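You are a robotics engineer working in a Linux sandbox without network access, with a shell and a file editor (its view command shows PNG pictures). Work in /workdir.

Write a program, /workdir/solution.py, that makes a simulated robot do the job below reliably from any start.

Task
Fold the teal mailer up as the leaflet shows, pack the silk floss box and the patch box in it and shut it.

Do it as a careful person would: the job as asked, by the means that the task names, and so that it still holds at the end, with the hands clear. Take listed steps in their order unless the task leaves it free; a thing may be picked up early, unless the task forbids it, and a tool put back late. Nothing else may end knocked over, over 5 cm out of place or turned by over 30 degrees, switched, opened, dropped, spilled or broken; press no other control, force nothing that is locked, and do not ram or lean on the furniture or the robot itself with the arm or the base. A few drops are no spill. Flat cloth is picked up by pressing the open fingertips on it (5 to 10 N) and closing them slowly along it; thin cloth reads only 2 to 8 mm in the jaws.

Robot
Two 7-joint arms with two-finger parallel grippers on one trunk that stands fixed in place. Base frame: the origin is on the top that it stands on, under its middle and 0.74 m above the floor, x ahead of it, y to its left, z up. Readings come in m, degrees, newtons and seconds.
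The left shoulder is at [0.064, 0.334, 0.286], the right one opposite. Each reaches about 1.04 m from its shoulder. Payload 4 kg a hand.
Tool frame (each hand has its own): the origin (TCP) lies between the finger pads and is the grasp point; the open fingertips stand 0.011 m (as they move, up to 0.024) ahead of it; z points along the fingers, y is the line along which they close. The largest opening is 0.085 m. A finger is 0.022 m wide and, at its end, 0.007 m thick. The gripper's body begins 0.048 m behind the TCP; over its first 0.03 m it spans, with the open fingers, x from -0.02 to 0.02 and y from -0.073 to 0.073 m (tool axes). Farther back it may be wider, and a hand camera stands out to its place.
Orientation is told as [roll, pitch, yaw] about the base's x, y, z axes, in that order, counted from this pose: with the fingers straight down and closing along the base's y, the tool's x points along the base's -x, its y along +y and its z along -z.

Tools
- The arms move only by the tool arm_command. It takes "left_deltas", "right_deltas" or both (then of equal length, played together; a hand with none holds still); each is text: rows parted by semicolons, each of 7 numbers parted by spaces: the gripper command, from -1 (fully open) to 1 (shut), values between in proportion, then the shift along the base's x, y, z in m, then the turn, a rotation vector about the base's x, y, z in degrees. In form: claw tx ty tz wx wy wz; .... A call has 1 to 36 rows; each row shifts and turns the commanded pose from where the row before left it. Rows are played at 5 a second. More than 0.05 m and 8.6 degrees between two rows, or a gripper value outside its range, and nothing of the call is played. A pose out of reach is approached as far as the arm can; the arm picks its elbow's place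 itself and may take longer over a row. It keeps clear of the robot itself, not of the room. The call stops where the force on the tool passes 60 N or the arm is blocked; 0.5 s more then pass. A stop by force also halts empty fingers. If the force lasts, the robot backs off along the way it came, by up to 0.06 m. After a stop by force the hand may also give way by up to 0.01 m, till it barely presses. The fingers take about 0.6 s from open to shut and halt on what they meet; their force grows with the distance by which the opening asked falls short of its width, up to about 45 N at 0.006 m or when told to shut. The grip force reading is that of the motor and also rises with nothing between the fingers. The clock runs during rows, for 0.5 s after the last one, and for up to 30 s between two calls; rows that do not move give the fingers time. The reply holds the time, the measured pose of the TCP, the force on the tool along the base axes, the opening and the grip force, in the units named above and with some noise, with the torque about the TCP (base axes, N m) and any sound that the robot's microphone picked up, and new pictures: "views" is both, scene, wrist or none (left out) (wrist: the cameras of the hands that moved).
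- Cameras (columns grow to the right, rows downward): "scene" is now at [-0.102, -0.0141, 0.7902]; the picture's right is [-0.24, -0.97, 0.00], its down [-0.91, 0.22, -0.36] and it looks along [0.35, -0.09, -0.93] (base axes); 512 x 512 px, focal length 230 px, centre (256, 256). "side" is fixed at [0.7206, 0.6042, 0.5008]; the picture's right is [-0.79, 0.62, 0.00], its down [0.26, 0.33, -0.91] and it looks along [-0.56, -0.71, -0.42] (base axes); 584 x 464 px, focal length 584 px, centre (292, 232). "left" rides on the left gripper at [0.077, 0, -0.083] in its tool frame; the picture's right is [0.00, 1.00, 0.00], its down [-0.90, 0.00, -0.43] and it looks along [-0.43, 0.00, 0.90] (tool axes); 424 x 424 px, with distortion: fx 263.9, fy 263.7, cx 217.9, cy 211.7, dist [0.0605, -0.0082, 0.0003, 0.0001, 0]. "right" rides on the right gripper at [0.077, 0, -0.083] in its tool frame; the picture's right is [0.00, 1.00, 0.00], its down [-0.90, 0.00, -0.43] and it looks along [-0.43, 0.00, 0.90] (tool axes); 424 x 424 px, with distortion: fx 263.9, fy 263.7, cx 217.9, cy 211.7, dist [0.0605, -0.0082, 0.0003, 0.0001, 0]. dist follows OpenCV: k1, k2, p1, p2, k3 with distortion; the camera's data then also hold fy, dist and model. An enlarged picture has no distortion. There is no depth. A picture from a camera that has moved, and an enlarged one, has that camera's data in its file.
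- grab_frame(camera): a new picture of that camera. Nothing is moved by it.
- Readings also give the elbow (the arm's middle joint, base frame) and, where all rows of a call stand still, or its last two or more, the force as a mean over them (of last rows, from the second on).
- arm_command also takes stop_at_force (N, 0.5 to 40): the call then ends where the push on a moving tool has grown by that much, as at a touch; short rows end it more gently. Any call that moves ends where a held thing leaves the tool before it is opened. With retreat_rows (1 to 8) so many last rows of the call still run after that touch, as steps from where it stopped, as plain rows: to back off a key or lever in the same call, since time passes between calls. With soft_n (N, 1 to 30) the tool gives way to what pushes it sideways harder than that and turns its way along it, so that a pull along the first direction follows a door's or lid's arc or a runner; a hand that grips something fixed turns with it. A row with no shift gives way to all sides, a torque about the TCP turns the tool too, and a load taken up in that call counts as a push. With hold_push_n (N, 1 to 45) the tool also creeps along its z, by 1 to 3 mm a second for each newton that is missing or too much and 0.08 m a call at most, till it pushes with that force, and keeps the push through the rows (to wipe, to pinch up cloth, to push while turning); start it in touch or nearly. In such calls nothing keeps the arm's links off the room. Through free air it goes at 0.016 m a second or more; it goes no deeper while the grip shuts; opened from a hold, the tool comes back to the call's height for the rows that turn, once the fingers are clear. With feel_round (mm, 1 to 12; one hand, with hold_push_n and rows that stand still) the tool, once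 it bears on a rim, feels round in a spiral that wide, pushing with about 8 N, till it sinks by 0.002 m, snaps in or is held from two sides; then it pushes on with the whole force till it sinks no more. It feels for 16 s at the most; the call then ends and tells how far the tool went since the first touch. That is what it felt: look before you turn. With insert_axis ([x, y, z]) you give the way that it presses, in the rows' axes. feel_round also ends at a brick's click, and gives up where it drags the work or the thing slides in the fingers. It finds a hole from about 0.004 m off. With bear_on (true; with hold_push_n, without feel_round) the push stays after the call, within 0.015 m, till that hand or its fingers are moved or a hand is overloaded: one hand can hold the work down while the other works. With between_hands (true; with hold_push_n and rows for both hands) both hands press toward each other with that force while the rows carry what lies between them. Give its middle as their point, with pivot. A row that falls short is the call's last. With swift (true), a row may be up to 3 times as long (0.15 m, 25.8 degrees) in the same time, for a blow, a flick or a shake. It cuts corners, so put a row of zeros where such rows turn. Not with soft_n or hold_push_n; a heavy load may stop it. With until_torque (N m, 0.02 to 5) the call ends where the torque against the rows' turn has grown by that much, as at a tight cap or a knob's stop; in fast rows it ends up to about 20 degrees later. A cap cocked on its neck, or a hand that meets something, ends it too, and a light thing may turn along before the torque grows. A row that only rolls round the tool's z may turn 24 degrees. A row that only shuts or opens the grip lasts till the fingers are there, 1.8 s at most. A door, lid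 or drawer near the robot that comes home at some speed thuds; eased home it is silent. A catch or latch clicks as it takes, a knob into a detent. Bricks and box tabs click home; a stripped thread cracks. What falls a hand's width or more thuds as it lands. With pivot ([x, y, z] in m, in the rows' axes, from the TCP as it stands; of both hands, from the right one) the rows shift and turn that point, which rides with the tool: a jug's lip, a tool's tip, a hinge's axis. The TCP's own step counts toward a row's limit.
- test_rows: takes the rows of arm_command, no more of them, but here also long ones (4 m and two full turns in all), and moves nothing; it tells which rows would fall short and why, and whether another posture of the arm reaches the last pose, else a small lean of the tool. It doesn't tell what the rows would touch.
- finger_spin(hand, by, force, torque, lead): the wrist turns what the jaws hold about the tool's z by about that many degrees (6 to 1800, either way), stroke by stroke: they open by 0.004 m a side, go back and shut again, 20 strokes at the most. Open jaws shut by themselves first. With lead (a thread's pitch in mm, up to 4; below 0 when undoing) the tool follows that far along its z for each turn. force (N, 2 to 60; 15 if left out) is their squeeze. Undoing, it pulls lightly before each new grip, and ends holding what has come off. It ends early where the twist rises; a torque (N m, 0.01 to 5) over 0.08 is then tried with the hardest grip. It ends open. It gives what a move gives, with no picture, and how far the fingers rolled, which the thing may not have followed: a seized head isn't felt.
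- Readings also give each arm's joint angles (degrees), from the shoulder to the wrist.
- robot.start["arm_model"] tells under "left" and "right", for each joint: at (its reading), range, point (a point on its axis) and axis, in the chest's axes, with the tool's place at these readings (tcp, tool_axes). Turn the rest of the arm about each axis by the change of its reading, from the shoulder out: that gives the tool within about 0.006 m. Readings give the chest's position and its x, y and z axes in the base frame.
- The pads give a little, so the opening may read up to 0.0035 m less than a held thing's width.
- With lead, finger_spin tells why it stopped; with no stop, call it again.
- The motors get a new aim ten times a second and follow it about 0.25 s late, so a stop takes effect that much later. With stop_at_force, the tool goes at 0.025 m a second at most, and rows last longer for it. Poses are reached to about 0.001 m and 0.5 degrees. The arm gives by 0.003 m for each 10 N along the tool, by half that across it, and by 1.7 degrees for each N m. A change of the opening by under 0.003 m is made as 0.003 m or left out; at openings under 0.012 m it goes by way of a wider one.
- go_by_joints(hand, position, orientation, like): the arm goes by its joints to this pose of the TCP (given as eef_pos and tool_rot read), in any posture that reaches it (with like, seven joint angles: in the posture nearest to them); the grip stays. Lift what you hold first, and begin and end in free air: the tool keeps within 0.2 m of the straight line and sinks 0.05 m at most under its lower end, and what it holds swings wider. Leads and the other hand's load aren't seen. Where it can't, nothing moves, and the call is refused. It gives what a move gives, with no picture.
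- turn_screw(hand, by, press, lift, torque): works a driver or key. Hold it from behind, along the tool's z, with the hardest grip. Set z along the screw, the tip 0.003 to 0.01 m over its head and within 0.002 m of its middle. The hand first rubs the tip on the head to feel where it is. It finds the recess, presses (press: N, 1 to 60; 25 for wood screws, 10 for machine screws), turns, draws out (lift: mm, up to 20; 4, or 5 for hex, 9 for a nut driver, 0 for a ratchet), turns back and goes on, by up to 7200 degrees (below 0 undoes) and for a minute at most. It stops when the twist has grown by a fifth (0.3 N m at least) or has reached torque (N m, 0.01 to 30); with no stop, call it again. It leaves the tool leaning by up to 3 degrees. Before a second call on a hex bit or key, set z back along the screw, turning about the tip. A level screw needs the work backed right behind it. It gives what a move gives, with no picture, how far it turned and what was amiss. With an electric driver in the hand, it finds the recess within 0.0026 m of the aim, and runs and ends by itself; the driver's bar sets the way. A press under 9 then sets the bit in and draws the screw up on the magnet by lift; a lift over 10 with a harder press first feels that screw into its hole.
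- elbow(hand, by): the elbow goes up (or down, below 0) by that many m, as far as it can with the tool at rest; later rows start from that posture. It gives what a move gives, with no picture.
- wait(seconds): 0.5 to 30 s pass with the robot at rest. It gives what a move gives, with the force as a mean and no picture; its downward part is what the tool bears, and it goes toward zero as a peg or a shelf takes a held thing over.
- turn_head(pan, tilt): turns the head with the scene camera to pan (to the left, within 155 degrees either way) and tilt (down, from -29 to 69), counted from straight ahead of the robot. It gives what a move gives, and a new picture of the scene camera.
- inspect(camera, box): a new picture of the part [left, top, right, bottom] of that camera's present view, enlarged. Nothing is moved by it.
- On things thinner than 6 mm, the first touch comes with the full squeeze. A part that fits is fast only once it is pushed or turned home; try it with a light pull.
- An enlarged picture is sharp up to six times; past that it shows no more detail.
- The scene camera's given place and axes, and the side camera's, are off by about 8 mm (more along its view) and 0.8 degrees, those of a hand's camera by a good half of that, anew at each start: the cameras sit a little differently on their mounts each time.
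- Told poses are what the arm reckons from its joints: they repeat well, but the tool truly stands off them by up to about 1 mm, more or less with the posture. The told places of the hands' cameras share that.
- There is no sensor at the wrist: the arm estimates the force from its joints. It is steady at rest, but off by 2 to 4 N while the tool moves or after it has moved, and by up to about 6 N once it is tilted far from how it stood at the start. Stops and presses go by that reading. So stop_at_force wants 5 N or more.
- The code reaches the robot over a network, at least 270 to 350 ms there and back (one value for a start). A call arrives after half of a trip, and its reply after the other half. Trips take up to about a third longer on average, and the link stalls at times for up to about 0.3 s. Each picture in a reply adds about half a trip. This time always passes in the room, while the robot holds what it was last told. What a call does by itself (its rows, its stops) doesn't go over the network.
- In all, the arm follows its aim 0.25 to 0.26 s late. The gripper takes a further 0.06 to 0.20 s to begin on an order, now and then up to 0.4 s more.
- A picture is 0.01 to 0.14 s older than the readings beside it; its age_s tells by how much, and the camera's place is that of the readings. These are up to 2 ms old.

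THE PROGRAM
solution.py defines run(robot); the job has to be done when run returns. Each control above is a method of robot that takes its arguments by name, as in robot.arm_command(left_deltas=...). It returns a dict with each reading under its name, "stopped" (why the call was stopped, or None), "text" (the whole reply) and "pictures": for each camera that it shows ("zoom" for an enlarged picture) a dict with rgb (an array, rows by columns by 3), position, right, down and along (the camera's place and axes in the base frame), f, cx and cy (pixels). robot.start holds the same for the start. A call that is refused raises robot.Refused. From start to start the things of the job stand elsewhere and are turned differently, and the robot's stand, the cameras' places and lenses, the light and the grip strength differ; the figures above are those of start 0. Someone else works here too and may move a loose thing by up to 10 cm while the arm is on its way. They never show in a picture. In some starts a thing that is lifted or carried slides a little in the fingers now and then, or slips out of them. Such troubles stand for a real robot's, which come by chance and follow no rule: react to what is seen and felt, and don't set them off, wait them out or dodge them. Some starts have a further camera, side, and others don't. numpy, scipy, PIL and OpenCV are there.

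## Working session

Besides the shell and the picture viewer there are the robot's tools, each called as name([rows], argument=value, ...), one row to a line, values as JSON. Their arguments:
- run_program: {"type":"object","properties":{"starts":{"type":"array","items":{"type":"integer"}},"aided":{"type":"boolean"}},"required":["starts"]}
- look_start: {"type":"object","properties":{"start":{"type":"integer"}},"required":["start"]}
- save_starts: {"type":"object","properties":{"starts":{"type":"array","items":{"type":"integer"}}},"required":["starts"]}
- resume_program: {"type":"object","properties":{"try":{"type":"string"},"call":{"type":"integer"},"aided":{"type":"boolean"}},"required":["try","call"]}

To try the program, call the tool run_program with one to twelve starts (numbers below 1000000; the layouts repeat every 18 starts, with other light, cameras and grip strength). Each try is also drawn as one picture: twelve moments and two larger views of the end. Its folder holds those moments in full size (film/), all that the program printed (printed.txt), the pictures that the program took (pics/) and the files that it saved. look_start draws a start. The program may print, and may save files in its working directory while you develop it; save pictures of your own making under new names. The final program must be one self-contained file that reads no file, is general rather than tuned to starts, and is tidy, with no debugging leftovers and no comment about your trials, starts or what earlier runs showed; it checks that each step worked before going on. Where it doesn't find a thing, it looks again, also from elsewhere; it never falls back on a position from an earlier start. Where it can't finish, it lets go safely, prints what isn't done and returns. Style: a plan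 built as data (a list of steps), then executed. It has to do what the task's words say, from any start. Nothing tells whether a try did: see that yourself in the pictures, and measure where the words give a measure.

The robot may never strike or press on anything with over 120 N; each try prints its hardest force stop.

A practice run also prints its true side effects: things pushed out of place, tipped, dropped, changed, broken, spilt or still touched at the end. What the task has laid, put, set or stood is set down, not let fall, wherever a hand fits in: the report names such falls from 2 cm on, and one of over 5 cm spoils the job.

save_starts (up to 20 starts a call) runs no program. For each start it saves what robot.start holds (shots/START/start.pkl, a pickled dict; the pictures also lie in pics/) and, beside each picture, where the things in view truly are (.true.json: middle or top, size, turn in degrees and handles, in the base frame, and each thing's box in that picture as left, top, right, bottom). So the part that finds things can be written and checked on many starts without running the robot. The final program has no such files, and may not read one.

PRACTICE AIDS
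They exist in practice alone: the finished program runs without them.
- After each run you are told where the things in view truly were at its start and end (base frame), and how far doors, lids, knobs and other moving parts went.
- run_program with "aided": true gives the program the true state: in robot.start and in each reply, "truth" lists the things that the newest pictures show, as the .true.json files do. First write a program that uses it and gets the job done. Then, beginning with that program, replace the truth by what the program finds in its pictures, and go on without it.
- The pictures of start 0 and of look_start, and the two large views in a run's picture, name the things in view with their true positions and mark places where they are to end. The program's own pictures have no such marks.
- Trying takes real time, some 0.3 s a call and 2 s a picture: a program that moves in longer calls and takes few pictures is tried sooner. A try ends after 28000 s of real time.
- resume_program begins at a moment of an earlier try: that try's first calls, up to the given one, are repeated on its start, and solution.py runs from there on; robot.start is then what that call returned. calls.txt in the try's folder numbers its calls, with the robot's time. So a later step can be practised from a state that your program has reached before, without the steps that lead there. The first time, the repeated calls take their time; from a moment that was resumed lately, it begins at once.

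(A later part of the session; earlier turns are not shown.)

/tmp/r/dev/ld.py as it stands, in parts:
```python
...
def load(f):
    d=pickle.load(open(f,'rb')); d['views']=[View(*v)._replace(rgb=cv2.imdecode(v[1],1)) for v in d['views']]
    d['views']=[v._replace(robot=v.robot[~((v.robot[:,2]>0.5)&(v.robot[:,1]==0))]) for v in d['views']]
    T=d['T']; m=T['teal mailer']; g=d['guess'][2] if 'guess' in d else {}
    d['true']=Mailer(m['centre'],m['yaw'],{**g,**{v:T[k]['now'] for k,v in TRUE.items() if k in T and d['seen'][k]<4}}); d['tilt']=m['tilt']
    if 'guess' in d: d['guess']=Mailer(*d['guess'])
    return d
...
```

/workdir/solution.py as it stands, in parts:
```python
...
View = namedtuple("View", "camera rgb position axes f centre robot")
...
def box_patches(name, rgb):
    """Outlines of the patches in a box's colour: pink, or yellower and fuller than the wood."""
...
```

```bash
cd /workdir && sed -n 100,142p runs/118_start370/log.txt | cut -c1-230; echo; sed -n 104,140p runs/118_start358/log.txt | cut -c1-230; echo; sed -n 36,44p runs/118_start302/log.txt | cut -c1-200; cat src/h_side.py
```

```text
[307 707s] done: front=91 back=87 tuck=27 fe+=93 be+=84 t+=-5 i+=20 fe-=83 be-=86 | [ 0.186 -0.031] 59 err [-0.6 -0.8] 0.5 t+-23 i++19 
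== raise a side wall 307
hold right [-0.0453  0.0104  0.0065] [-0.27  0.14 -0.95] [ 0.8 -0.5 -0.3] work [ 0.2222 -0.01    0.0468] [-0.4  -0.34 -0.85]
[317 750s] held: front=90 back=86 tuck=27? fe+=92 be+=92 o+=90 t+=91 i+=4 fe-=83 be-=84 | [0.187, -0.03, 0.002] 59  lag [ 1.8 -0.7  3.6] gap 0.0000
[324 759s] done: front=91 back=86 tuck=27 fe+=93 be+=82 o+=51 t+=53 i+=6 fe-=84 be-=85 | [ 0.186 -0.032] 59 err [-0.6 -1.7] 0.3  
== roll a side wall in and lock it 324
hold right [-0.1354  0.0036  0.0072] [-0.44  0.   -0.9 ] [-0.5 -0.9  0.2] work [0.1639 0.     0.1122] [-0.4  -0.14 -0.9 ]
   ! 332 ['stopped in row 16 (left hand): the held thing left the tool; the commanded pose is now the measured one']
[334 785s] squeezed: front=90 back=85? tuck=27? fe+=90 be+=89 o+=90 t+=71 i+=109 fe-=83 be-=84 | [0.187, -0.03, 0.002] 59  lag [ 1.5 -0.   0.2] gap 0.0092
   ! 338 ['heard: click']
[339 794s] pressed: front=90? back=85? tuck=27? fe+=89 be+=89 o+=90 t+=93 i+=86 fe-=83 be-=84 | [0.187, -0.03, 0.002] 59  lag [-0.7 -0.6  6.8] gap 0.0000
[346 805s] done: front=91 back=89 tuck=26 fe+=90 be+=90 o+=90 t+=90 i+=90 fe-=84 be-=87 | [ 0.186 -0.033] 59 err [-0.7 -1.6] 0.3  
== roll a side wall in and lock it 346
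hold right [-0.1354 -0.0114  0.0072] [-0.44  0.   -0.9 ] [-0.5 -0.9  0.2] work [ 0.1639 -0.      0.1122] [-0.4  -0.14 -0.9 ]
[354 830s] squeezed: front=90 back=88? tuck=27? fe+=89 be+=89 o+=90 t+=91 i+=90 fe-=83 be-=84 | [0.187, -0.031, 0.002] 59 1 lag [ 1.9  0.1 -0.3] gap 0.0092
[359 838s] pressed: front=90? back=88? tuck=27? fe+=90 be+=90 o+=90 t+=94 i+=85 fe-=83 be-=84 | [0.187, -0.031, 0.002] 59  lag [-0.9 -0.5  6.8] gap 0.0000
   UNTWIST left [ 42.  -2.  45. 116. -29.  85. -30.] [ -4.  -0.   0. 114. -30.  86. -29.] [ 28.  -1.  32. 115. -30.  86. -29.] [0.0003 0.     0.0019] [ 0.  -0.1 -0.1]
[367 853s] done: front=91 back=89 tuck=27 fe+=90 be+=90 o+=90 t+=90 i+=90 fe-=85 be-=86 | [ 0.186 -0.033] 59 err [-0.8 -1.6] 0.3  
== roll a side wall in and lock it 367
hold right [-0.1354 -0.0114  0.0072] [-0.44  0.   -0.9 ] [-0.5 -0.9  0.2] work [0.1639 0.     0.1122] [-0.4  -0.14 -0.9 ]
[375 878s] squeezed: front=90 back=89? tuck=27? fe+=89 be+=89 o+=90 t+=92 i+=88 fe-=83 be-=84 | [0.187, -0.031, 0.003] 59 1 lag [ 2.   0.  -1.1] gap 0.0092
[380 886s] pressed: front=90? back=89? tuck=27? fe+=90 be+=90 o+=90 t+=94 i+=85 fe-=83 be-=84 | [0.187, -0.031, 0.002] 59  lag [-0.3 -0.3  6.6] gap 0.0000
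   UNTWIST left [ 41.  -2.  45. 116. -29.  85. -30.] [ -4.  -0.   0. 115. -30.  85. -29.] [ 22.  -1.  26. 116. -30.  85. -29.] [ 0.0001  0.0009 -0.0001] [ 0.  -0.1  0.3]
[388 900s] done: front=91 back=89 tuck=27 fe+=90 be+=90 o+=90 t+=90 i+=90 fe-=85 be-=87 | [ 0.186 -0.033] 59 err [-0.9 -1.6] 0.3  
== lift an inner wall 388
draw right 0 0.059
hold left [-0.1164 -0.018   0.0057] [-0.35 -0.27 -0.9 ] [-0.5  0.9 -0.1] work [-0.2237 -0.022   0.03  ] [ 0.  0. -1.]
[406 942s] peak: front=90 back=90 tuck=28 fe+=89 be+=89? o+=90? t+=94? i+=85 fe-=83 be-=84 t-=37 i-=23 | [0.191, 0.036, 0.002] 120  lag [ 0.1  0.3 -2.1] gap 0.0000
[413 952s] done: front=90 back=91 tuck=28 fe+=87 be+=90 o+=89 t+=87 i+=90 fe-=90 be-=89 i-=21 | [0.191 0.034] 120 err [ 0.3 -2. ] -0.0 t+-7 t--13 i-+14 
== raise a side wall 413
hold left [ 0.0814 -0.0051  0.0649] [-0.41 -0.14 -0.9 ] [ 0.8  0.5 -0.4] work [-0.2206 -0.02    0.0468] [-0.4   0.34 -0.85]
[423 994s] held: front=90? back=90? tuck=28? fe+=90 be+=90 o+=90 t+=95 i+=84 fe-=90 be-=91 o-=90 t-=93 i-=10 | [0.191, 0.037, 0.002] 120  lag [-1.1 -0.4  3.2] gap 0.0000
[430 1003s] done: front=90 back=91 tuck=28 fe+=84 be+=90 o+=89 t+=88 i+=89 fe-=87 be-=86 o-=54 t-=47 i-=16 | [0.191 0.035] 120 err [ 0.1 -2.3] 0.3 t+-7 t--7 i-+7 
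== roll a side wall in and lock it 430
hold left [ 0.0815 -0.0051  0.0649] [-0.41 -0.14 -0.9 ] [ 0.8  0.5 -0.4] work [-0.1639 -0.      0.1122] [-0.4   0.15 -0.9 ]
[438 1026s] squeezed: front=90? back=90? tuck=28? fe+=89 be+=89 o+=90 t+=95 i+=84 fe-=89 be-=89 o-=90 t-=71 i-=109 | [0.192, 0.036, 0.002] 120  lag [ 0.6  0.1 -0.8] gap 0.0092
   ! 442 ['heard: click']
[443 1035s] pressed: front=90? back=90? tuck=28? fe+=89 be+=89 o+=90 t+=95 i+=84 fe-=90 be-=90 o-=90 t-=94 i-=85 | [0.192, 0.037, 0.002] 120  lag [1.  0.1 6.5] gap 0.0000
[450 1043s] done: front=90 back=91 tuck=28 fe+=85 be+=90 o+=90 t+=88 i+=89 fe-=90 be-=90 o-=90 t-=90 i-=90 | [0.191 0.036] 120 err [-0.2 -1.9] 0.1 t+-7 
== roll a side wall in and lock it 450
hold left [ 0.0815 -0.0051  0.0649] [-0.41 -0.14 -0.9 ] [ 0.8  0.5 -0.4] work [-0.1639  0.      0.1122] [-0.4   0.15 -0.9 ]
[458 1065s] squeezed: front=90? back=90? tuck=28? fe+=90 be+=90 o+=90 t+=95 i+=84 fe-=89 be-=89 o-=90 t-=94 i-=86 | [0.191, 0.038, 0.003] 120 1 lag [ 0.6  0.8 -1.9] gap 0.0092
[463 1073s] pressed: front=90? back=90? tuck=28? fe+=89 be+=89 o+=90 t+=95 i+=84 fe-=90 be-=90 o-=90 t-=94 i-=85 | [0.191, 0.037, 0.002] 120  lag [0.9 1.1 6.4] gap 0.0000

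[302 730s] held: front=90 back=86 tuck=27? fe+=92 be+=92 o+=90 t+=90 i+=3 fe-=85 be-=84 | [0.188, -0.033, 0.002] 59  lag [ 1.3 -0.2  3.8] gap 0.0000
[309 739s] done: front=91 back=89 tuck=28 fe+=90 be+=83 o+=51 t+=41 i+=16 fe-=86 be-=85 i-=5 | [ 0.188 -0.032] 59 err [-0.3  0.8] -0.3 t+-11 i++15 
== roll a side wall in and lock it 309
hold right [-0.1354 -0.0114  0.0073] [-0.44  0.   -0.9 ] [-0.5 -0.9  0.2] work [ 0.1639 -0.      0.1122] [-0.41 -0.14 -0.9 ]
[317 765s] squeezed: front=90 back=86? tuck=27? fe+=90 be+=90 o+=90 t+=71 i+=109 fe-=85 be-=84 | [0.188, -0.033, 0.002] 59  lag [-0.3 -0.5  0.1] gap 0.0092
   ! 322 ['heard: click']
[322 773s] pressed: front=90? back=86? tuck=27? fe+=89 be+=89 o+=90 t+=95 i+=84 fe-=85 be-=84 | [0.188, -0.033, 0.002] 59  lag [-0.5  0.2  6.5] gap 0.0000
[329 785s] done: front=90 back=90 tuck=27 fe+=90 be+=90 o+=90 t+=90 i+=90 fe-=87 be-=86 i-=5 | [ 0.187 -0.032] 59 err [-0.7  0.6] -0.3  
== lift an inner wall 329
draw right 0 0.059
hold left [-0.1163 -0.018   0.0057] [-0.35 -0.27 -0.9 ] [-0.5  0.9 -0.1] work [-0.2237 -0.022   0.03  ] [ 0.  0. -1.]
[347 829s] peak: front=90 back=90 tuck=27 fe+=89 be+=89? o+=90? t+=95? i+=84 fe-=85 be-=84 t-=45 i-=14 | [0.19, 0.033, 0.002] 121  lag [-0.5 -0.1 -0. ] gap 0.0000
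[354 839s] done: front=91 back=92 tuck=27 fe+=90 be+=90 o+=89 t+=89 i+=89 fe-=89 be-=86 i-=20 | [0.191 0.032] 120 err [ 0.3 -1. ] -0.6 t--18 i-+21 
== raise a side wall 354
hold left [ 0.0815 -0.0051  0.0649] [-0.41 -0.14 -0.9 ] [ 0.8  0.5 -0.4] work [-0.221  -0.02    0.0468] [-0.4   0.34 -0.85]
[364 882s] held: front=90? back=90? tuck=27? fe+=90 be+=90 o+=90 t+=94 i+=85 fe-=90 be-=90 o-=90 t-=92 i-=2 | [0.191, 0.033, 0.002] 121  lag [-1.2 -0.8  3.9] gap 0.0000
[371 890s] done: front=91 back=91 tuck=27 fe+=91 be+=87 o+=89 t+=89 i+=89 fe-=89 be-=86 o-=53 t-=39 i-=18 | [0.191 0.033] 121 err [ 0.1 -0.7] -0.5 t--15 i-+16 
== roll a side wall in and lock it 371
hold left [ 0.0815 -0.0051  0.0649] [-0.41 -0.14 -0.9 ] [ 0.8  0.5 -0.4] work [-0.1639 -0.      0.1122] [-0.4   0.14 -0.9 ]
[379 913s] squeezed: front=90? back=90? tuck=27? fe+=90 be+=90 o+=90 t+=95 i+=85 fe-=90 be-=90 o-=90 t-=71 i-=109 | [0.191, 0.033, 0.002] 121  lag [-0.  -0.2  0.4] gap 0.0092
   ! 383 ['heard: click']
[384 922s] pressed: front=90? back=90? tuck=27? fe+=90 be+=90 o+=90 t+=95 i+=85 fe-=89 be-=89 o-=90 t-=95 i-=85 | [0.191, 0.033, 0.002] 121  lag [ 0.9 -0.2  6.8] gap 0.0000
[391 931s] done: front=91 back=92 tuck=27 fe+=92 be+=85 o+=90 t+=89 i+=89 fe-=90 be-=87 o-=90 t-=90 i-=90 | [0.19  0.034] 121 err [0.4 0.1] -0.5  
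== roll a side wall in and lock it 391
hold left [ 0.0815 -0.0051  0.0649] [-0.41 -0.14 -0.9 ] [ 0.8  0.5 -0.4] work [-0.1639 -0.      0.1122] [-0.4   0.14 -0.9 ]
[399 954s] squeezed: front=90 back=90? tuck=27? fe+=90 be+=90 o+=90 t+=95 i+=85 fe-=89 be-=89 o-=90 t-=92 i-=88 | [0.19, 0.034, 0.002] 121 1 lag [-0.6  0.2 -0.7] gap 0.0092
[404 962s] pressed: front=90? back=90? tuck=27? fe+=90 be+=90 o+=90 t+=95 i+=85 fe-=90 be-=90 o-=90 t-=94 i-=85 | [0.19, 0.033, 0.002] 121  lag [ 0.9 -0.2  6.8] gap 0.0000
   UNTWIST right [ 38.  -2.  42. 116. -29.  85. -30.] [ -4.  -0.   0. 115. -30.  86. -29.] [ 18.  -1.  22. 115. -30.  85. -29.] [-0.0005 -0.0001  0.0001] [ 0.  -0.2  0.1]
[412 975s] done: front=91 back=92 tuck=27 fe+=92 be+=85 o+=90 t+=89 i+=89 fe-=90 be-=90 o-=90 t-=90 i-=90 | [0.19  0.034] 121 err [0.  0.1] -0.5  
== roll a side wall in and lock it 412
hold left [ 0.0815 -0.0051  0.0649] [-0.41 -0.14 -0.9 ] [ 0.8  0.5 -0.4] work [-0.1639  0.      0.1122] [-0.4   0.14 -0.9 ]
[420 997s] squeezed: front=90 back=90? tuck=27? fe+=90 be+=90 o+=90 t+=95 i+=85 fe-=89 be-=89 o-=90 t-=94 i-=87 | [0.19, 0.033, 0.003] 121 1 lag [-0.9  0.4 -0.1] gap 0.0092
[425 1005s] pressed: front=90? back=90? tuck=27? fe+=90 be+=89 o+=90 t+=95 i+=85 fe-=89 be-=89 o-=90 t-=95 i-=85 | [0.19, 0.033, 0.002] 121  lag [0.2 0.5 7. ] gap 0.0000
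[432 1014s] done: front=91 back=92 tuck=27 fe+=92 be+=85 o+=90 t+=89 i+=89 fe-=90 be-=90 o-=90 t-=90 i-=90 | [0.19  0.034] 121 err [0.  0.9] -0.3  
== fold a wing of the lid in 432
hold left [ 0.074  -0.011   0.0625] [-0.35 -0.27 -0.9 ] [-0.5  0.9 -0.1] work [-0.107   0.0681  0.1667] [-0.11  0.09 -0.99]
[441 1043s] held: front=90 back=90? lid=-8 tuck=27 fe+=89 be+=89 o+=90 t+=94 i+=85 fe-=89? be-=89 o-=90? t-=95 i-=85? w-=172 | [0.189, 0.032, 0.004] 120 2 lag [-0.8 -0.3  0.2] gap 0.0000

== clear the patch box out of the way 59
   box 10 p 1 (array([-0.003, -0.178,  0.008]), (array([ 0.4, -0.2,  0. ]), np.float64(-0.2), 0))
box patch box left [-0.21 -0.02 -0.98] [-0.21 -0.03 -0.98] [0.1944 0.4821 0.0078]
   held 11 [-0.2  0.   0. ] [0. 0. 0.] 0.86 true (array([-0.3, -0.1,  0.2]), 0, 1)
[69 195s] down:  | [0.204, 0.042, 0.002] -176  lag [-0.5  0.7 -0. ] gap 0.0513
   fits patch box [(array([-0.025,  0.641,  0.008]), np.float64(1.0), np.float64(0.92)), (array([0.18 , 0.48 , 0.008]), np.float64(1.0), np.float64(0.99))]
   box 12 p 1 (array([0.18 , 0.48 , 0.008]), (array([-0.4, -0.5,  0. ]), np.float64(0.3), 0))
[75 202s] done:  | [0.205 0.043] -177 err [0.8 0.5] -0.7  
== slide the blank within reach of both hands 75
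# ---------------------------------------------------------------- the side walls

LID_PARTS = ("lid", "tuck", ("wing", 1), ("wing", -1))


def side_folds(s, outer, top, inner):
    return {("outer", s): outer, ("top", s): top, ("inner", s): inner}


def lift_inner_wall(job, s):
    mailer, y = job.mailer, -0.022
    flick(job, ("inner", s),
          Flap(mailer.at(s * (INNER_X - TOP / 2), y), s * mailer.x, INNER + TOP / 2),
          [mailer.at(s * x, y, CARD) for x in (0.12, 0.11, 0.10)])


def holding_far_end(job, s, paths, distances):
    mailer, spots = job.mailer, far_end_spots(job.mailer, s, distances)
    return holding(job, ((path, spots) for path in paths),
                   [mailer, mailer.folded(side_folds(s, 90, 50, 40))], mailer.spheres(LID_PARTS))


def strip_path(mailer, s, y, aside):
    """The shut fingertips raise the side wall, take it again lower down and wipe over its top.

    Under load they only ever slide toward the free edge; the other way they would stick."""
    flap = Flap(mailer.at(s * HALF_LENGTH, y), s * mailer.x, WALL)
    path = []
    for outer, give, depth in ((0, 0, 0.013), (4, 12, 0.022), (25, 14, 0.019), (45, 14, 0.015),
                               (62, 14, 0.012), (76, 14, 0.009), (55, 8, 0.011), (28, 0, 0.012)):
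        folds = side_folds(s, outer, mailer.folds["top", s] + give / 2,
                           mailer.folds["inner", s] + give)
        edge = mailer.folded(folds).on(("inner", s), s * (INNER_X + INNER), y, -CARD / 2)
        path.append(bearing_pose(flap, np.array([(edge - flap.crease) @ flap.outward, edge[2]]),
                                 sum(folds.values()), depth, 30, aside))
    return from_outside(flap, path) + [
        flap_pose(flap, x - HALF_LENGTH, z, lean, aside) for x, z, lean in (
            (0.170, 0.042, 30), (0.138, 0.042, 30), (0.120, 0.057, 25), (0.100, 0.066, 10),
            (0.083, 0.069, 0), (0.074, 0.067, 0), (0.067, 0.062, 0), (0.063, 0.055, 0))]


def crease_strip(job, s):
    """Crease the strip on top of a side wall; else the inner wall's crease takes all the bend."""
    rig, mailer = job.rig, job.mailer
    paths = (strip_path(mailer, s, y, -aside * mailer.y)
             for aside in (10, 18, 26) for y in (-0.01, -0.02))
    with holding_far_end(job, s, paths, (0.055, 0.045)) as (side, path):
        rig.move(side, path[:-4], 0.012)
        rig.move(side, path[-4:], 0.005)
        rig.wait(15)
        dbg(job,'held',side) #DBG
        rig.move(side, [path[-4], shifted(path[-6], 0.02 * s * mailer.x)], 0.012)
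        job.expect(side_folds(s, 50, 55, 28))


def astride(mailer, s, aside, x, z, gap, lean=0):
    """The hand astride a side wall, with the tip of its outer finger at (x, z)."""
    R = turn(cross(UP, s * mailer.x) * lean) @ attitude(-mailer.y, -aside * mailer.y)
    return standing(mailer.at(s * (x - gap / 2 * cos(lean)), 0, z), R, gap)


def roll_path(mailer, s, aside):
    """The inner finger wipes the inner wall over and down while the outer one backs the wall."""
    return [astride(mailer, s, aside, *place) for place in (
        (0.185, 0.10, 0.045, 20), (0.18, 0.045, 0.045, 20), (0.125, 0.047, 0.045, 20),
        (0.088, 0.045, 0.045, 20), (0.087, 0.03, 0.037, 10), (0.087, 0.005, 0.032),
        (0.086, 0.007, 0.016), (RIM_X, 0.008, 0))]


def roll_side_wall(job, s):
    """Roll the inner wall over the ears and push its tab into the floor."""
    rig, mailer = job.rig, job.mailer
    paths = (roll_path(mailer, s, aside) for aside in (16, 22, 12))
    with holding_far_end(job, s, paths, (0.11, 0.125)) as (side, path):
        rig.move(side, path[:2], 0.012)
        rig.move(side, path[2:] + path[-1:] * 2, 0.005)
        dbg(job,'squeezed',side) #DBG
        squeezed = rig.measured(side)
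        rig.move(side, [squeezed._replace(gap=0.0125)] * 5)
        rig.withdraw(side, LEVEL, 0.03)
        rig.withdraw(side, 0.07 * UP)
        on_top = standing(flat(tip_of(squeezed)) - 0.0015 * s * mailer.x + RIM_Z * UP, squeezed.R)
        rig.move(side, [shifted(on_top, 0.015 * UP)] * 3)
        rig.move(side, [shifted(on_top, -0.008 * UP)] * 2, 0.004)
        job.clicks[s].append("click" in rig.reading["text"])
        dbg(job,'pressed',side) #DBG
        rig.withdraw(side, 0.04 * UP)
        job.expect({(name, s): 90 for name in ("outer", "top", "inner", "front ear", "back ear")})


def is_locked(job, s):
    """A wall can look rolled in before its tab is home; it takes a click, or three presses."""
    rolled = sum(job.mailer.folds[name] for name in side_folds(s, 0, 0, 0)) >= 255
    return rolled and (any(job.clicks[s]) or len(job.clicks[s]) >= 3)
```

```bash
cd /workdir && grep -n "class Rig" src/c_arms.py && sed -n '/^class Rig/,$p' src/c_arms.py && python3 - <<'E'
import pickle,cv2,numpy as np
exec(open('solution.py').read())
d=pickle.load(open('runs/118_start302/d012_box.pkl','rb'))
ims=[]
for v in d['views']:
    v=View(*v); im=cv2.imdecode(v.rgb,1); o=im[...,::-1].copy()
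    for p in box_patches('patch box',im): cv2.polylines(o,[p],True,(0,255,0),1)
    ims.append(cv2.resize(o,(700,700)))
cv2.imwrite('v/a.png',np.hstack(ims))
E
```

```text
184:class Rig:
class Rig:
    """Moves both hands through lists of absolute poses and keeps what the robot reports."""

    def __init__(self, robot):
        self.robot = robot
        self.reading = robot.start
        self.arms = {side: Arm(robot.start, side) for side in HANDS}
        self.furniture, self.table_outline = UNSEEN, None
        for side, arm in self.arms.items():
            arm.pose = self.measured(side)

    def note(self, reply):
        self.reading = reply
        return reply

    def wait(self, seconds):
        self.note(self.robot.wait(seconds=seconds))

    def measured(self, side):
        R = Rotation.from_euler("xyz", self.reading[side + "_tool_rot"], degrees=True).as_matrix()
        return Pose(np.array(self.reading[side + "_eef_pos"]), R @ POINTING_DOWN,
                    float(np.clip(self.reading[side + "_finger_gap"], 0, WIDEST)))

    def steps(self, side, path, step):
        """The path cut into poses that are one row apart."""
        pose, poses = self.arms[side].pose, []
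        for goal in path:
            spin = turn_between(pose.R, goal.R)
            count = max(1, int(np.ceil(max(norm(goal.p - pose.p) / step, norm(spin) / 8.4) - 1e-6)))
            poses += [Pose(pose.p + k * (goal.p - pose.p), turn(k * spin) @ pose.R, goal.gap)
                      for k in np.arange(1, count + 1) / count]
            pose = goal
        return poses

    def play(self, side, path, step=0.03, **options):
        """Follow a path, `step` metres a row; tells why the hand was stopped, if it was.

        Card that slides off the fingers ends a call too; then the rest is played."""
        arm, stops = self.arms[side], 0
        while path:
            path = self.steps(side, path, step)
            poses = [arm.pose] + path[:36]
            shifts = np.diff(np.round([pose.p - arm.pose.p for pose in poses], 4), axis=0)
            rows = [np.r_[1 - 2 * b.gap / WIDEST, shift, turn_between(a.R, b.R)]
                    for a, b, shift in zip(poses, poses[1:], shifts)]
            text = "; ".join(" ".join(f"{v:.5f}" for v in row) for row in rows)
            reply = self.note(self.robot.arm_command(
                **{side + "_deltas": text}, views="none", **options))
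            stopped, short = reply["stopped"], norm(self.measured(side).p - poses[-1].p)
            if "out of reach" in reply["text"] and short > 0.004:
                stopped = stopped or "out of reach"
            if not stopped:
                arm.pose, path = poses[-1]._replace(p=arm.pose.p + shifts.sum(0)), path[36:]
                continue
            row = re.search(r"row (\d+)", stopped)
            done = min(int(row.group(1)), len(rows)) - 1 if row else 0
            arm.pose, stops = self.measured(side)._replace(gap=path[done].gap), stops + 1
            if "left the tool" not in stopped or len(arm.cargo) or stops > 5:
                return stopped
            if not arm.pressing:
                self.keep_pressing(OTHER[side])
            path = path[done:]
        return None

    def move(self, side, path, step=0.03):
        stopped = self.play(side, path, step)
        if stopped:
            raise Failure(f"the {side} hand was stopped: {stopped}")

    def withdraw(self, side, by, gap=None, step=0.02):
        """Back the hand off from where it is."""
        pose, self.arms[side].pressing = self.arms[side].pose, None
        goal = Pose(self.measured(side).p + by, pose.R, pose.gap if gap is None else gap)
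        self.play(side, [goal], step)

    def over_table(self, point):
        """How far inside the table's edges a point is, seen from above."""
        return cv2.pointPolygonTest(self.table_outline, tuple(point[:2]), True)

    def fixtures(self):
        return joined(POST, self.furniture, *(arm.base for arm in self.arms.values()))

    def obstacles(self, side, *things, alone=False):
        other = self.arms[OTHER[side]]
        return joined(POST, self.furniture, other.spheres(other.parked if alone else other.pose),
                      *things)

    def fits(self, side, poses, *things, room=0.008, alone=False):
        """Whether the arm can take these poses; `alone` reckons with the other one parked."""
        arm = self.arms[side]
        if any(arm.slack(pose) < 2 for pose in poses):
            return False
        obstacles = self.obstacles(side, *things, alone=alone)
        return all(arm.room(pose, obstacles) > room for pose in poses)

    def routes(self, side, goal):
        """Ways to a pose: straight, then ever higher and wider arches, then random detours."""
        arm = self.arms[side]
        start = arm.pose._replace(gap=goal.gap)
        roll = arm.roll(start)
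        roll += 360 * round((arm.sign * self.reading[side + "_joint angles"][6] - roll) / 360)
        rolls = (roll, arm.roll(goal))
        yield arm.blend(start, goal, rolls)
        for height, bulge, swing in itertools.product(
                (0.12, 0.2, 0.28), (0, 0.08, 0.16), (False, True)):
            a, b = (shifted(pose, max(0, height - pose.p[2]) * UP) for pose in (start, goal))
            turns = (roll + wrap(arm.roll(a) - roll), rolls[1] + wrap(arm.roll(b) - rolls[1]))
            over = arm.blend(a, b, turns, swing)
            over = [shifted(pose, bulge * sin(180 * (i + 1) / len(over)) * X)
                    for i, pose in enumerate(over)]
            yield (arm.blend(start, a, (roll, turns[0])) + over
                   + arm.blend(b, goal, (turns[1], rolls[1])))
        chance = np.random.default_rng(0)
        for _ in range(150):
            a, b = (Pose(backed_off(pose, chance.uniform(0.02, 0.2)).p + chance.normal(0, 0.04, 3),
                         turn(chance.normal(0, 12, 3)) @ pose.R, goal.gap)
                    for pose in (start, goal))
            turns = (roll + wrap(arm.roll(a) - roll), rolls[1] + wrap(arm.roll(b) - rolls[1]))
            yield (arm.blend(start, a, (roll, turns[0]))
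                   + arm.blend(a, b, turns, swing=chance.random() < 0.5)
                   + arm.blend(b, goal, (turns[1], rolls[1])))

    def find_route(self, side, goal, *things):
        """The roomiest way to a pose, clear of the robot, the furniture and the things, or None.

        What the hand carries stays well over the table if it can."""
        arm, obstacles = self.arms[side], self.obstacles(side, *things)

        def margin(pose):
            room = min(arm.room(pose, obstacles), arm.slack(pose) / 450)
            if len(arm.cargo):
                inside = self.over_table(pose.p + pose.R @ arm.cargo[:, :3].mean(0))
                room = min(room, max(0.006, 0.006 + inside / 6))
            return room

        ends = [(pose.p, margin(pose) - 0.002) for pose in (arm.pose._replace(gap=goal.gap), goal)]
        best = (-0.016, None)
        for route in self.routes(side, goal):
            merit = np.inf
            for pose in route:
                wanted = min(0.02, *(had + 0.1 * norm(pose.p - p) for p, had in ends))
                merit = min(merit, margin(pose) - wanted)
                if merit <= best[0]:
                    break
            best = max(best, (merit, route), key=lambda entry: entry[0])
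            if merit >= 0:
                break
        if best[0] < 0: print('TIGHT',side,round(best[0],4),arm.pose.p,goal.p) #DBG
        return best[1]

    def follow(self, side, route):
        """Move through free air, and put the elbow up again if it has swung aside.

        Where the upper arm stands upright, it can be untwisted with the hand nearly at rest."""
        arm = self.arms[side]
        self.move(side, route, 0.03 if len(arm.cargo) else 0.048)
        pose = self.measured(side)
        joints, twist = arm.joints(pose), self.reading[side + "_joint angles"][2]
        if abs(joints[1]) < 15 and abs(twist) > 40 and pose.p[2] > 0.25 and not len(arm.cargo):
            before=self.reading[side + "_joint angles"] #DBG
            self.note(self.robot.go_by_joints(
                hand=side, position=self.reading[side + "_eef_pos"],
                orientation=self.reading[side + "_tool_rot"], like=[float(v) for v in joints]))
            print('   UNTWIST',side,np.round(before),np.round(joints),np.round(self.reading[side + "_joint angles"]),(self.measured(side).p-arm.pose.p).round(4),turn_between(arm.pose.R,self.measured(side).R).round(1)) #DBG
            arm.pose = self.measured(side)._replace(gap=arm.pose.gap)
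        elif norm(arm.posture(pose.p, pose.R[:, 2]).elbow - self.reading[side + "_elbow"]) > 0.07:
            self.note(self.robot.elbow(hand=side, by=0.3))
            print('   RAISED',side,arm.posture(pose.p, pose.R[:, 2]).elbow,self.reading[side + "_elbow"]) #DBG

    def travel(self, side, goal, *things):
        route = self.find_route(side, goal, *things)
        if not route:
            raise Failure(f"no free way for the {side} hand")
        self.follow(side, route)

    def is_near(self, side, pose, distance):
        now = self.arms[side].pose
        return norm(now.p - pose.p) + norm(turn_between(now.R, pose.R)) / 500 < distance

    def go(self, side, goal, *things):
        """Travel to a pose; the other hand is parked first if it is in the way."""
        if self.is_near(side, goal, 0.004):
            return
        route = self.fits(side, [goal], room=0.002) and self.find_route(side, goal, *things)
        if route:
            self.follow(side, route)
        else:
            self.travel(OTHER[side], self.arms[OTHER[side]].parked, *things)
            self.travel(side, goal, *things)

    def make_room(self, side, path, *things):
        """Park the other hand if this one would meet it on a path."""
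        if not self.fits(side, path, room=0.02):
            self.go(OTHER[side], self.arms[OTHER[side]].parked, *things)

    def press(self, side, pose):
        """Bear down where the fingertips just touch in this pose; the arm is the spring."""
        self.move(side, [shifted(pose, 0.006 * UP)])
        self.move(side, [shifted(pose, -0.009 * UP)] * 2, 0.005)
        self.arms[side].pressing = self.arms[side].pose

    def keep_pressing(self, side):
        """A stop takes the load off both arms, so a hand that holds the work presses anew."""
        arm = self.arms[side]
        arm.pose = self.measured(side)._replace(gap=arm.pose.gap)
        if arm.pressing:
            self.play(side, [arm.pressing], 0.005)

    def let_go(self):
        """Put down what the hands hold and draw them back from whatever they touch."""
        for side in sorted(HANDS, key=lambda side: self.arms[side].pressing is not None):
            arm, pose = self.arms[side], self.measured(side)
            gripping = pose.gap > arm.pose.gap + 0.0025
            if len(arm.cargo) and gripping:
                height = placed_spheres(arm.cargo, pose.R, pose.p)[:, 2].min() - 0.008
                self.play(side, [shifted(arm.pose, -height * UP)], 0.01, stop_at_force=8)
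            arm.cargo = joined()
            if pose.p[2] < 0.26:
                self.withdraw(side, LEVEL, min(WIDEST, pose.gap + 0.012 * gripping))
                self.withdraw(side, 0.04 * UP - 0.04 * pose.R[:, 2])
```

View /workdir/v/a.png

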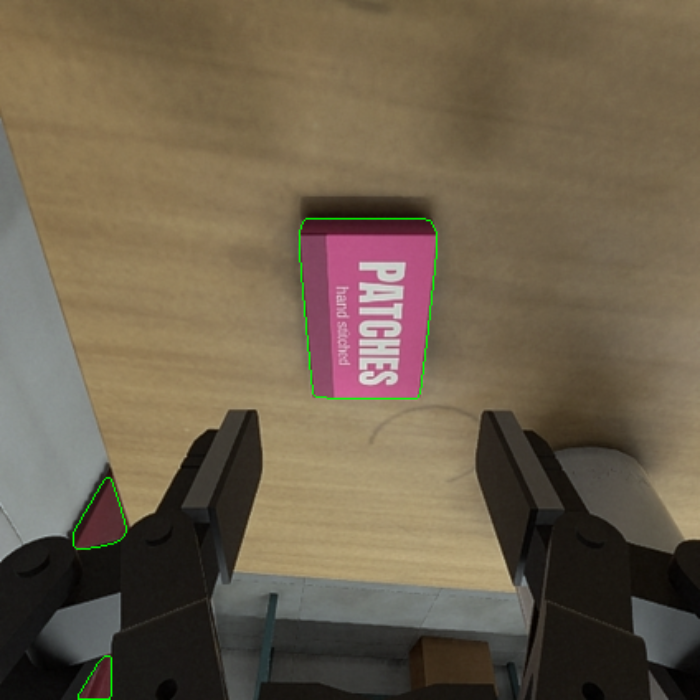

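```bash
cd /workdir && cat src/j_pack.py
```

```text
# ---------------------------------------------------------------- the two boxes

GRIP_HEIGHT = 0.005         # of the fingertips over the underside of a box that they hold
WORK_WIDTH = 0.31           # the folding takes up the table so far to either side


def grips(box, leans):
    """Ways to take a box by its sides, near one end: the pose, and the way to that end."""
    length, width, height = box.size
    for lean, end, facing in itertools.product(leans, SIDES, SIDES):
        along = end * box.axes[:, 0]
        spot = box.middle + (0.5 * length - 0.028) * along + (GRIP_HEIGHT - height / 2) * UP
        yield standing(spot, attitude(facing * along, lean * along), width), along


def tumbled_grips(box):
    """Ways to take a box that leans, across its width or its thickness, from above."""
    half = np.array(box.size) / 2
    for axis, facing, slant, along in itertools.product(
            (1, 2), SIDES, (0, 15, -15, 30, -30), np.linspace(-1, 1, 5) * (half[0] - 0.014)):
        closing = facing * box.axes[:, axis]
        pointing = turn(slant * closing) @ unit(closing[2] * closing - UP)
        faces = np.outer(SIDES, half) - along * X
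        entry, way_out = np.sort(faces / (pointing @ box.axes + 1e-9), axis=0)
        depth = min(entry.max() + 0.025, way_out.min() - 0.002)
        if pointing[2] < -0.7:
            yield tip_at(box.middle + along * box.axes[:, 0] + depth * pointing,
                         np.c_[cross(closing, pointing), closing, pointing], box.size[axis])


def lifted(pose, by):
    """The pose so much higher, reached along the faces that the fingers hold."""
    return shifted(pose, by * unit(UP - pose.R[2, 1] * pose.R[:, 1]))


def approach(box, grip):
    """The open hand above a box and astride it; one that leans leaves the fingers less room."""
    opened = grip._replace(gap=grip.gap + (0.027 if lies_flat(box, 0) else 0.016))
    return [lifted(opened, 0.08), opened]


def carried(pose, box, place):
    """The pose in which a hand that took a box in this pose has it at a place."""
    spin = place.axes @ box.axes.T
    return Pose(place.middle + spin @ (pose.p - box.middle), spin @ pose.R, pose.gap)


def held(box, grip, pose):
    """Where a box that was taken in the pose `grip` is with the hand in another pose."""
    spin = pose.R @ grip.R.T
    return Box(pose.p + spin @ (box.middle - grip.p), spin @ box.axes, box.size)


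def packing_path(mailer, box, grip, along, way, support):
    """Lower a box into the mailer as far as the walls let the fingers in.

    It is tipped so that its free end comes down on the support, at that height."""
    length, width, height = box.size
    level = turn((azimuth_of(way * mailer.x) - azimuth_of(along)) * UP)
    for tilt in range(15):
        axes = turn(cross(way * mailer.x, UP) * tilt) @ level @ box.axes
        rise = support + 0.001 + length / 2 * sin(tilt) + height / 2 * cos(tilt)
        pose = carried(grip, box, box._replace(middle=mailer.at(0, 0.0005, rise), axes=axes))
        fingers = tip_of(pose) + finger_points(pose.R, width + 0.008) - mailer.middle
        short = RIM_Z - fingers[abs(fingers @ mailer.y) > HALF_WIDTH - 0.002, 2].min()
        if short <= 0:
            break
    return [shifted(pose, (max(short, 0) + up) * UP - ahead * mailer.y)
            for up, ahead in ((0.17, 0.012), (0.08, 0.014), (0.045, 0.005), (0, 0))]


def packing_options(mailer, box, support):
    for grip, along in grips(box, (12, 0, -12)):
        yield grip, (packing_path(mailer, box, grip, along, way, support) for way in SIDES)


def table_paths(box, grip, spot):
    """Ways to lay a held box on a spot, as flat as the hand can lean."""
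    wrist, face = -grip.R[:, 2], box.axes[:, 2]
    face = face * (1 if face @ wrist > 0 else -1)
    upward = turn(unit(cross(face, wrist)) * max(0, angle_between(face, wrist) - 42)) @ face
    level = turn(unit(cross(upward, UP)) * angle_between(upward, UP)) @ box.axes
    for spin in (0, 45, -45, 90, -90, 135, -135, 180):
        place = box._replace(middle=spot, axes=turn(spin * UP) @ level)
        down = shifted(carried(grip, box, place), (0.0005 - box_corners(place)[:, 2].min()) * UP)
        yield [lifted(above_table(down), up) for up in (0.08, 0.02, 0)]


def table_options(box, spots):
    for spot in spots:
        for grip, _ in grips(box, (0, -12, 12, -22, 22, -32, 32, 42)):
            yield grip, table_paths(box, grip, spot)


def find_carry(job, name, options, room=0.006):
    """The first option that a hand can do: (hand, grip, path that sets the box down), or None."""
    rig, box = job.rig, job.boxes[name]
    others, flaps = job.things(without=name), job.mailer.spheres(LID_PARTS[1:])
    bases = joined(*(arm.base for arm in rig.arms.values()))
    for grip, paths in options:
        reach = approach(box, grip)
        if clearance(joined(*map(hand_spheres, reach)), bases) < 0.022:
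            continue
        sides = [side for side in HANDS if rig.fits(side, reach, others, room=room, alone=True)]
        for path, side in itertools.product(paths if sides else (), sides):
            if (rig.fits(side, path, room=0.012, alone=True)
                    and rig.fits(side, path, flaps, room=0.003, alone=True)):
                return side, grip, path
    return None


def go_over(job, name, side, grip, path):
    reach = approach(job.boxes[name], grip)
    job.rig.make_room(side, reach + path, job.things())
    job.rig.go(side, reach[0], job.things())


def reach_for(job, name, options):
    """Bring a hand over a box, which is looked at again from there: (hand, grip, path), or None."""
    for _ in range(4):
        box = job.boxes[name]
        found = lies_flat(box, 0) and find_carry(job, name, options(box))
        if not found:
            return None
        side, grip, path = found
        go_over(job, name, *found)
        job.look_closely(name, side)
        seen = job.boxes[name]
        spin = spin_to(box, seen.axes[:, 0])
        if norm(seen.middle - box.middle) < 0.01 and abs(spin) < 8:
            job.boxes[name] = seen._replace(axes=turn(spin * UP) @ box.axes)
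            return side, carried(grip, box, job.boxes[name]), path
    raise Failure(f"the {name} does not stay where it is seen")


def reach_for_tumbled(job, name, spots):
    """Bring a hand over a box that leans, for the grip that leaves the fingers most room."""
    box, others = job.boxes[name], job.things(without=name)

    def merit(grip):
        room = clearance(hand_spheres(approach(box, grip)[1]), others)
        return min(room, tip_of(grip)[2] - 0.012, 0.006) - 0.015 * grip.R[2, 2]

    found = find_carry(job, name, ((grip, table_paths(box, grip, spot))
                                   for grip in sorted(tumbled_grips(box), key=merit, reverse=True)
                                   for spot in spots), room=-0.008)
    if found:
        print('tumbled',round(merit(found[1]),4),found[1].gap,job.mailer.local(tip_of(found[1])).round(3)) #DBG
        go_over(job, name, *found)
    return found


def carry(job, name, side, grip, path):
    """Take a box, check that it is held, and set it down at the end of a path."""
    rig, box, others = job.rig, job.boxes[name], job.things(without=name)
    print('box',name,side,grip.R[:,2].round(2),path[-1].R[:,2].round(2),tip_of(path[-1])) #DBG
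    squeeze = [pose._replace(gap=grip.gap - 0.007) for pose in (grip, lifted(grip, 0.08), *path)]

    def move_holding(poses, step):
        rig.move(side, poses, step)
        if abs(rig.measured(side).gap - grip.gap + 0.001) > 0.0035:
            raise Failure(f"the {name} is not in the hand")

    job.unsure.add(name)
    rig.move(side, approach(box, grip), 0.02)
    move_holding(squeeze[:1] * 4, 0.02)
    rig.arms[side].take(box_spheres(box), grip)
    move_holding(squeeze[1:2], 0.02)
    rig.go(side, squeeze[2], others)
    expected = held(box, grip, rig.measured(side))
    slip = job.look_at_held(name, side, expected) if lies_flat(box, 0) else 0
    if slip is None:
        rig.go(side, squeeze[1], others)
        raise Failure(f"the {name} sits badly in the hand")
    place = held(box, grip, path[-1])
    down = [shifted(pose, -flat(slip * place.axes[:, 0])) for pose in squeeze[2:]]
    move_holding(down[1:-1], 0.02)
    rig.move(side, down[-1:], 0.008)
    dbg(job,'down',side) #DBG
    rig.arms[side].take(joined(), grip)
    loose = [pose._replace(gap=grip.gap + 0.008) for pose in reversed(down)]
    rig.move(side, loose[:1] * 2 + loose, 0.02)
    job.boxes[name] = place._replace(axes=turn(azimuth_of(place.axes[:, 0]) * UP))


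def sliding_paths(box, middle, spin):
    """Ways to press the fingertips on a box, in its middle or at an end, and draw it to a place."""
    top = box.middle + min(np.divide(box.size, 2 * abs(box.axes[2]) + 1e-6)) * UP
    to_end = (box.size[0] / 2 - 0.008) * box.axes[:, 0]
    for (off, gap), lean, facing in itertools.product(
            ((LEVEL, 0.03), (to_end, 0), (-to_end, 0)), leans_to_try((10, 20, 32, 42)), SIDES):
        first = standing(top + off, attitude(facing * cross(UP, box.axes[:, 0]), lean), gap)
        last = standing(middle + turn(spin * UP) @ flat(off) + box.size[2] / 2 * UP,
                        turn(spin * UP) @ first.R, gap)
        yield [backed_off(first, 0.09), shifted(first, 0.012 * UP),
               shifted(first, -0.003 * UP), shifted(last, -0.003 * UP)]


def slide(job, name, side, path):
    job.unsure.add(name)
    job.rig.move(side, path[:1])
    job.rig.move(side, path[1:], 0.005)
    dbg(job,'slid',side) #DBG
    job.rig.withdraw(side, -0.09 * path[-1].R[:, 2])


def centre_box(job, name):
    """Slide a box that lies in the mailer to its middle."""
    mailer, box = job.mailer, job.boxes[name]
    paths = sliding_paths(box, mailer.at(0, 0, box.middle[2]), spin_to(box, mailer.x))
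    options = ((path, rim_spots(mailer, s)) for path in paths for s in SIDES)
    with holding(job, options, [mailer], mailer.spheres(LID_PARTS)) as (side, path):
        slide(job, name, side, path)


def taken_room(job, name):
    """What a box on the table has to keep off."""
    corners = np.vstack(list(job.mailer.outlines().values()))
    return joined(job.things(without=name), np.c_[corners, np.full(len(corners), 0.01)])


def slide_clear(job, name):
    """Slide a box that no hand can take to where it has more room."""
    rig, box = job.rig, job.boxes[name]
    taken, lid = joined(taken_room(job, name), rig.fixtures()), job.mailer.spheres(LID_PARTS)
    places = [flat(box.middle) + 0.05 * heading(azimuth) + box.size[2] / 2 * UP
              for azimuth in range(0, 360, 20)]
    place = max(places, key=lambda place: min(
        clearance(box_spheres(box._replace(middle=place)), taken), rig.over_table(place) - 0.02))
    options = [(side, path) for path in sliding_paths(box, place, 0) for side in HANDS
               if can_follow(rig, side, path, lid)]
    if not options:
        raise NoRoom(f"no hand can reach the {name}")
    side, path = max(options, key=lambda option: min(
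        0.025, clearance(hand_spheres(option[1][2])[2:], joined(rig.fixtures(), lid))))
    print('slide',side,path[0].R[:,2].round(2),path[0].R[:,0].round(1),tip_of(path[2]),place) #DBG
    rig.make_room(side, path, job.things())
    rig.go(side, path[0], job.things())
    slide(job, name, side, path[1:])


def set_aside(job, name, spots):
    """Set a box down at the first of these spots that is free."""
    spots = [spot for spot in spots if job.rig.over_table(spot) > 0.07
             and clearance(np.array([[*spot, 0.075]]), taken_room(job, name)) > 0]
    found = (reach_for(job, name, partial(table_options, spots=spots))
             if lies_flat(job.boxes[name], 0) else reach_for_tumbled(job, name, spots))
    if found:
        carry(job, name, *found)
        job.look_closely(name, found[0])
    else:
        slide_clear(job, name)


def is_out_of_the_way(job, name):
    return abs(box_spheres(job.boxes[name])[:, 1]).min() > WORK_WIDTH


def clear_away(job, name):
    side = np.sign(job.boxes[name].middle[1])
    set_aside(job, name, [np.array([x, s * y, 0]) for x in (0.18, 0.25, 0.05)
                          for y in (0.56, 0.48, 0.68, 0.39, 0.78) for s in (side, -side)])


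def is_snug(box, mailer, support):
    """Whether a box is in the mailer and leaves room for the lid, its wings and its tuck flap."""
    x, y, z = mailer.local(box_corners(box)).T
    return abs(x).max() < 0.063 and y.min() > -0.04 and y.max() < 0.05 and z.max() < support + 0.028


def is_packed(job, name):
    return name in job.packed


def pack(job, name):
    """Put a box in the mailer; if no upright hand can take it, it is first brought nearer."""
    mailer, box, support = job.mailer, job.boxes[name], job.fill_level()
    if mailer.surrounds(box.middle) and box_corners(box)[:, 2].max() < support + 0.028:
        centre_box(job, name)
    elif found := reach_for(job, name, partial(packing_options, mailer, support=support)):
        carry(job, name, *found)
    else:
        y = mailer.middle[1]
        set_aside(job, name, [np.array([0.2, y - np.sign(y) * by, 0]) for by in (0.22, 0.3, -0.22)])
```

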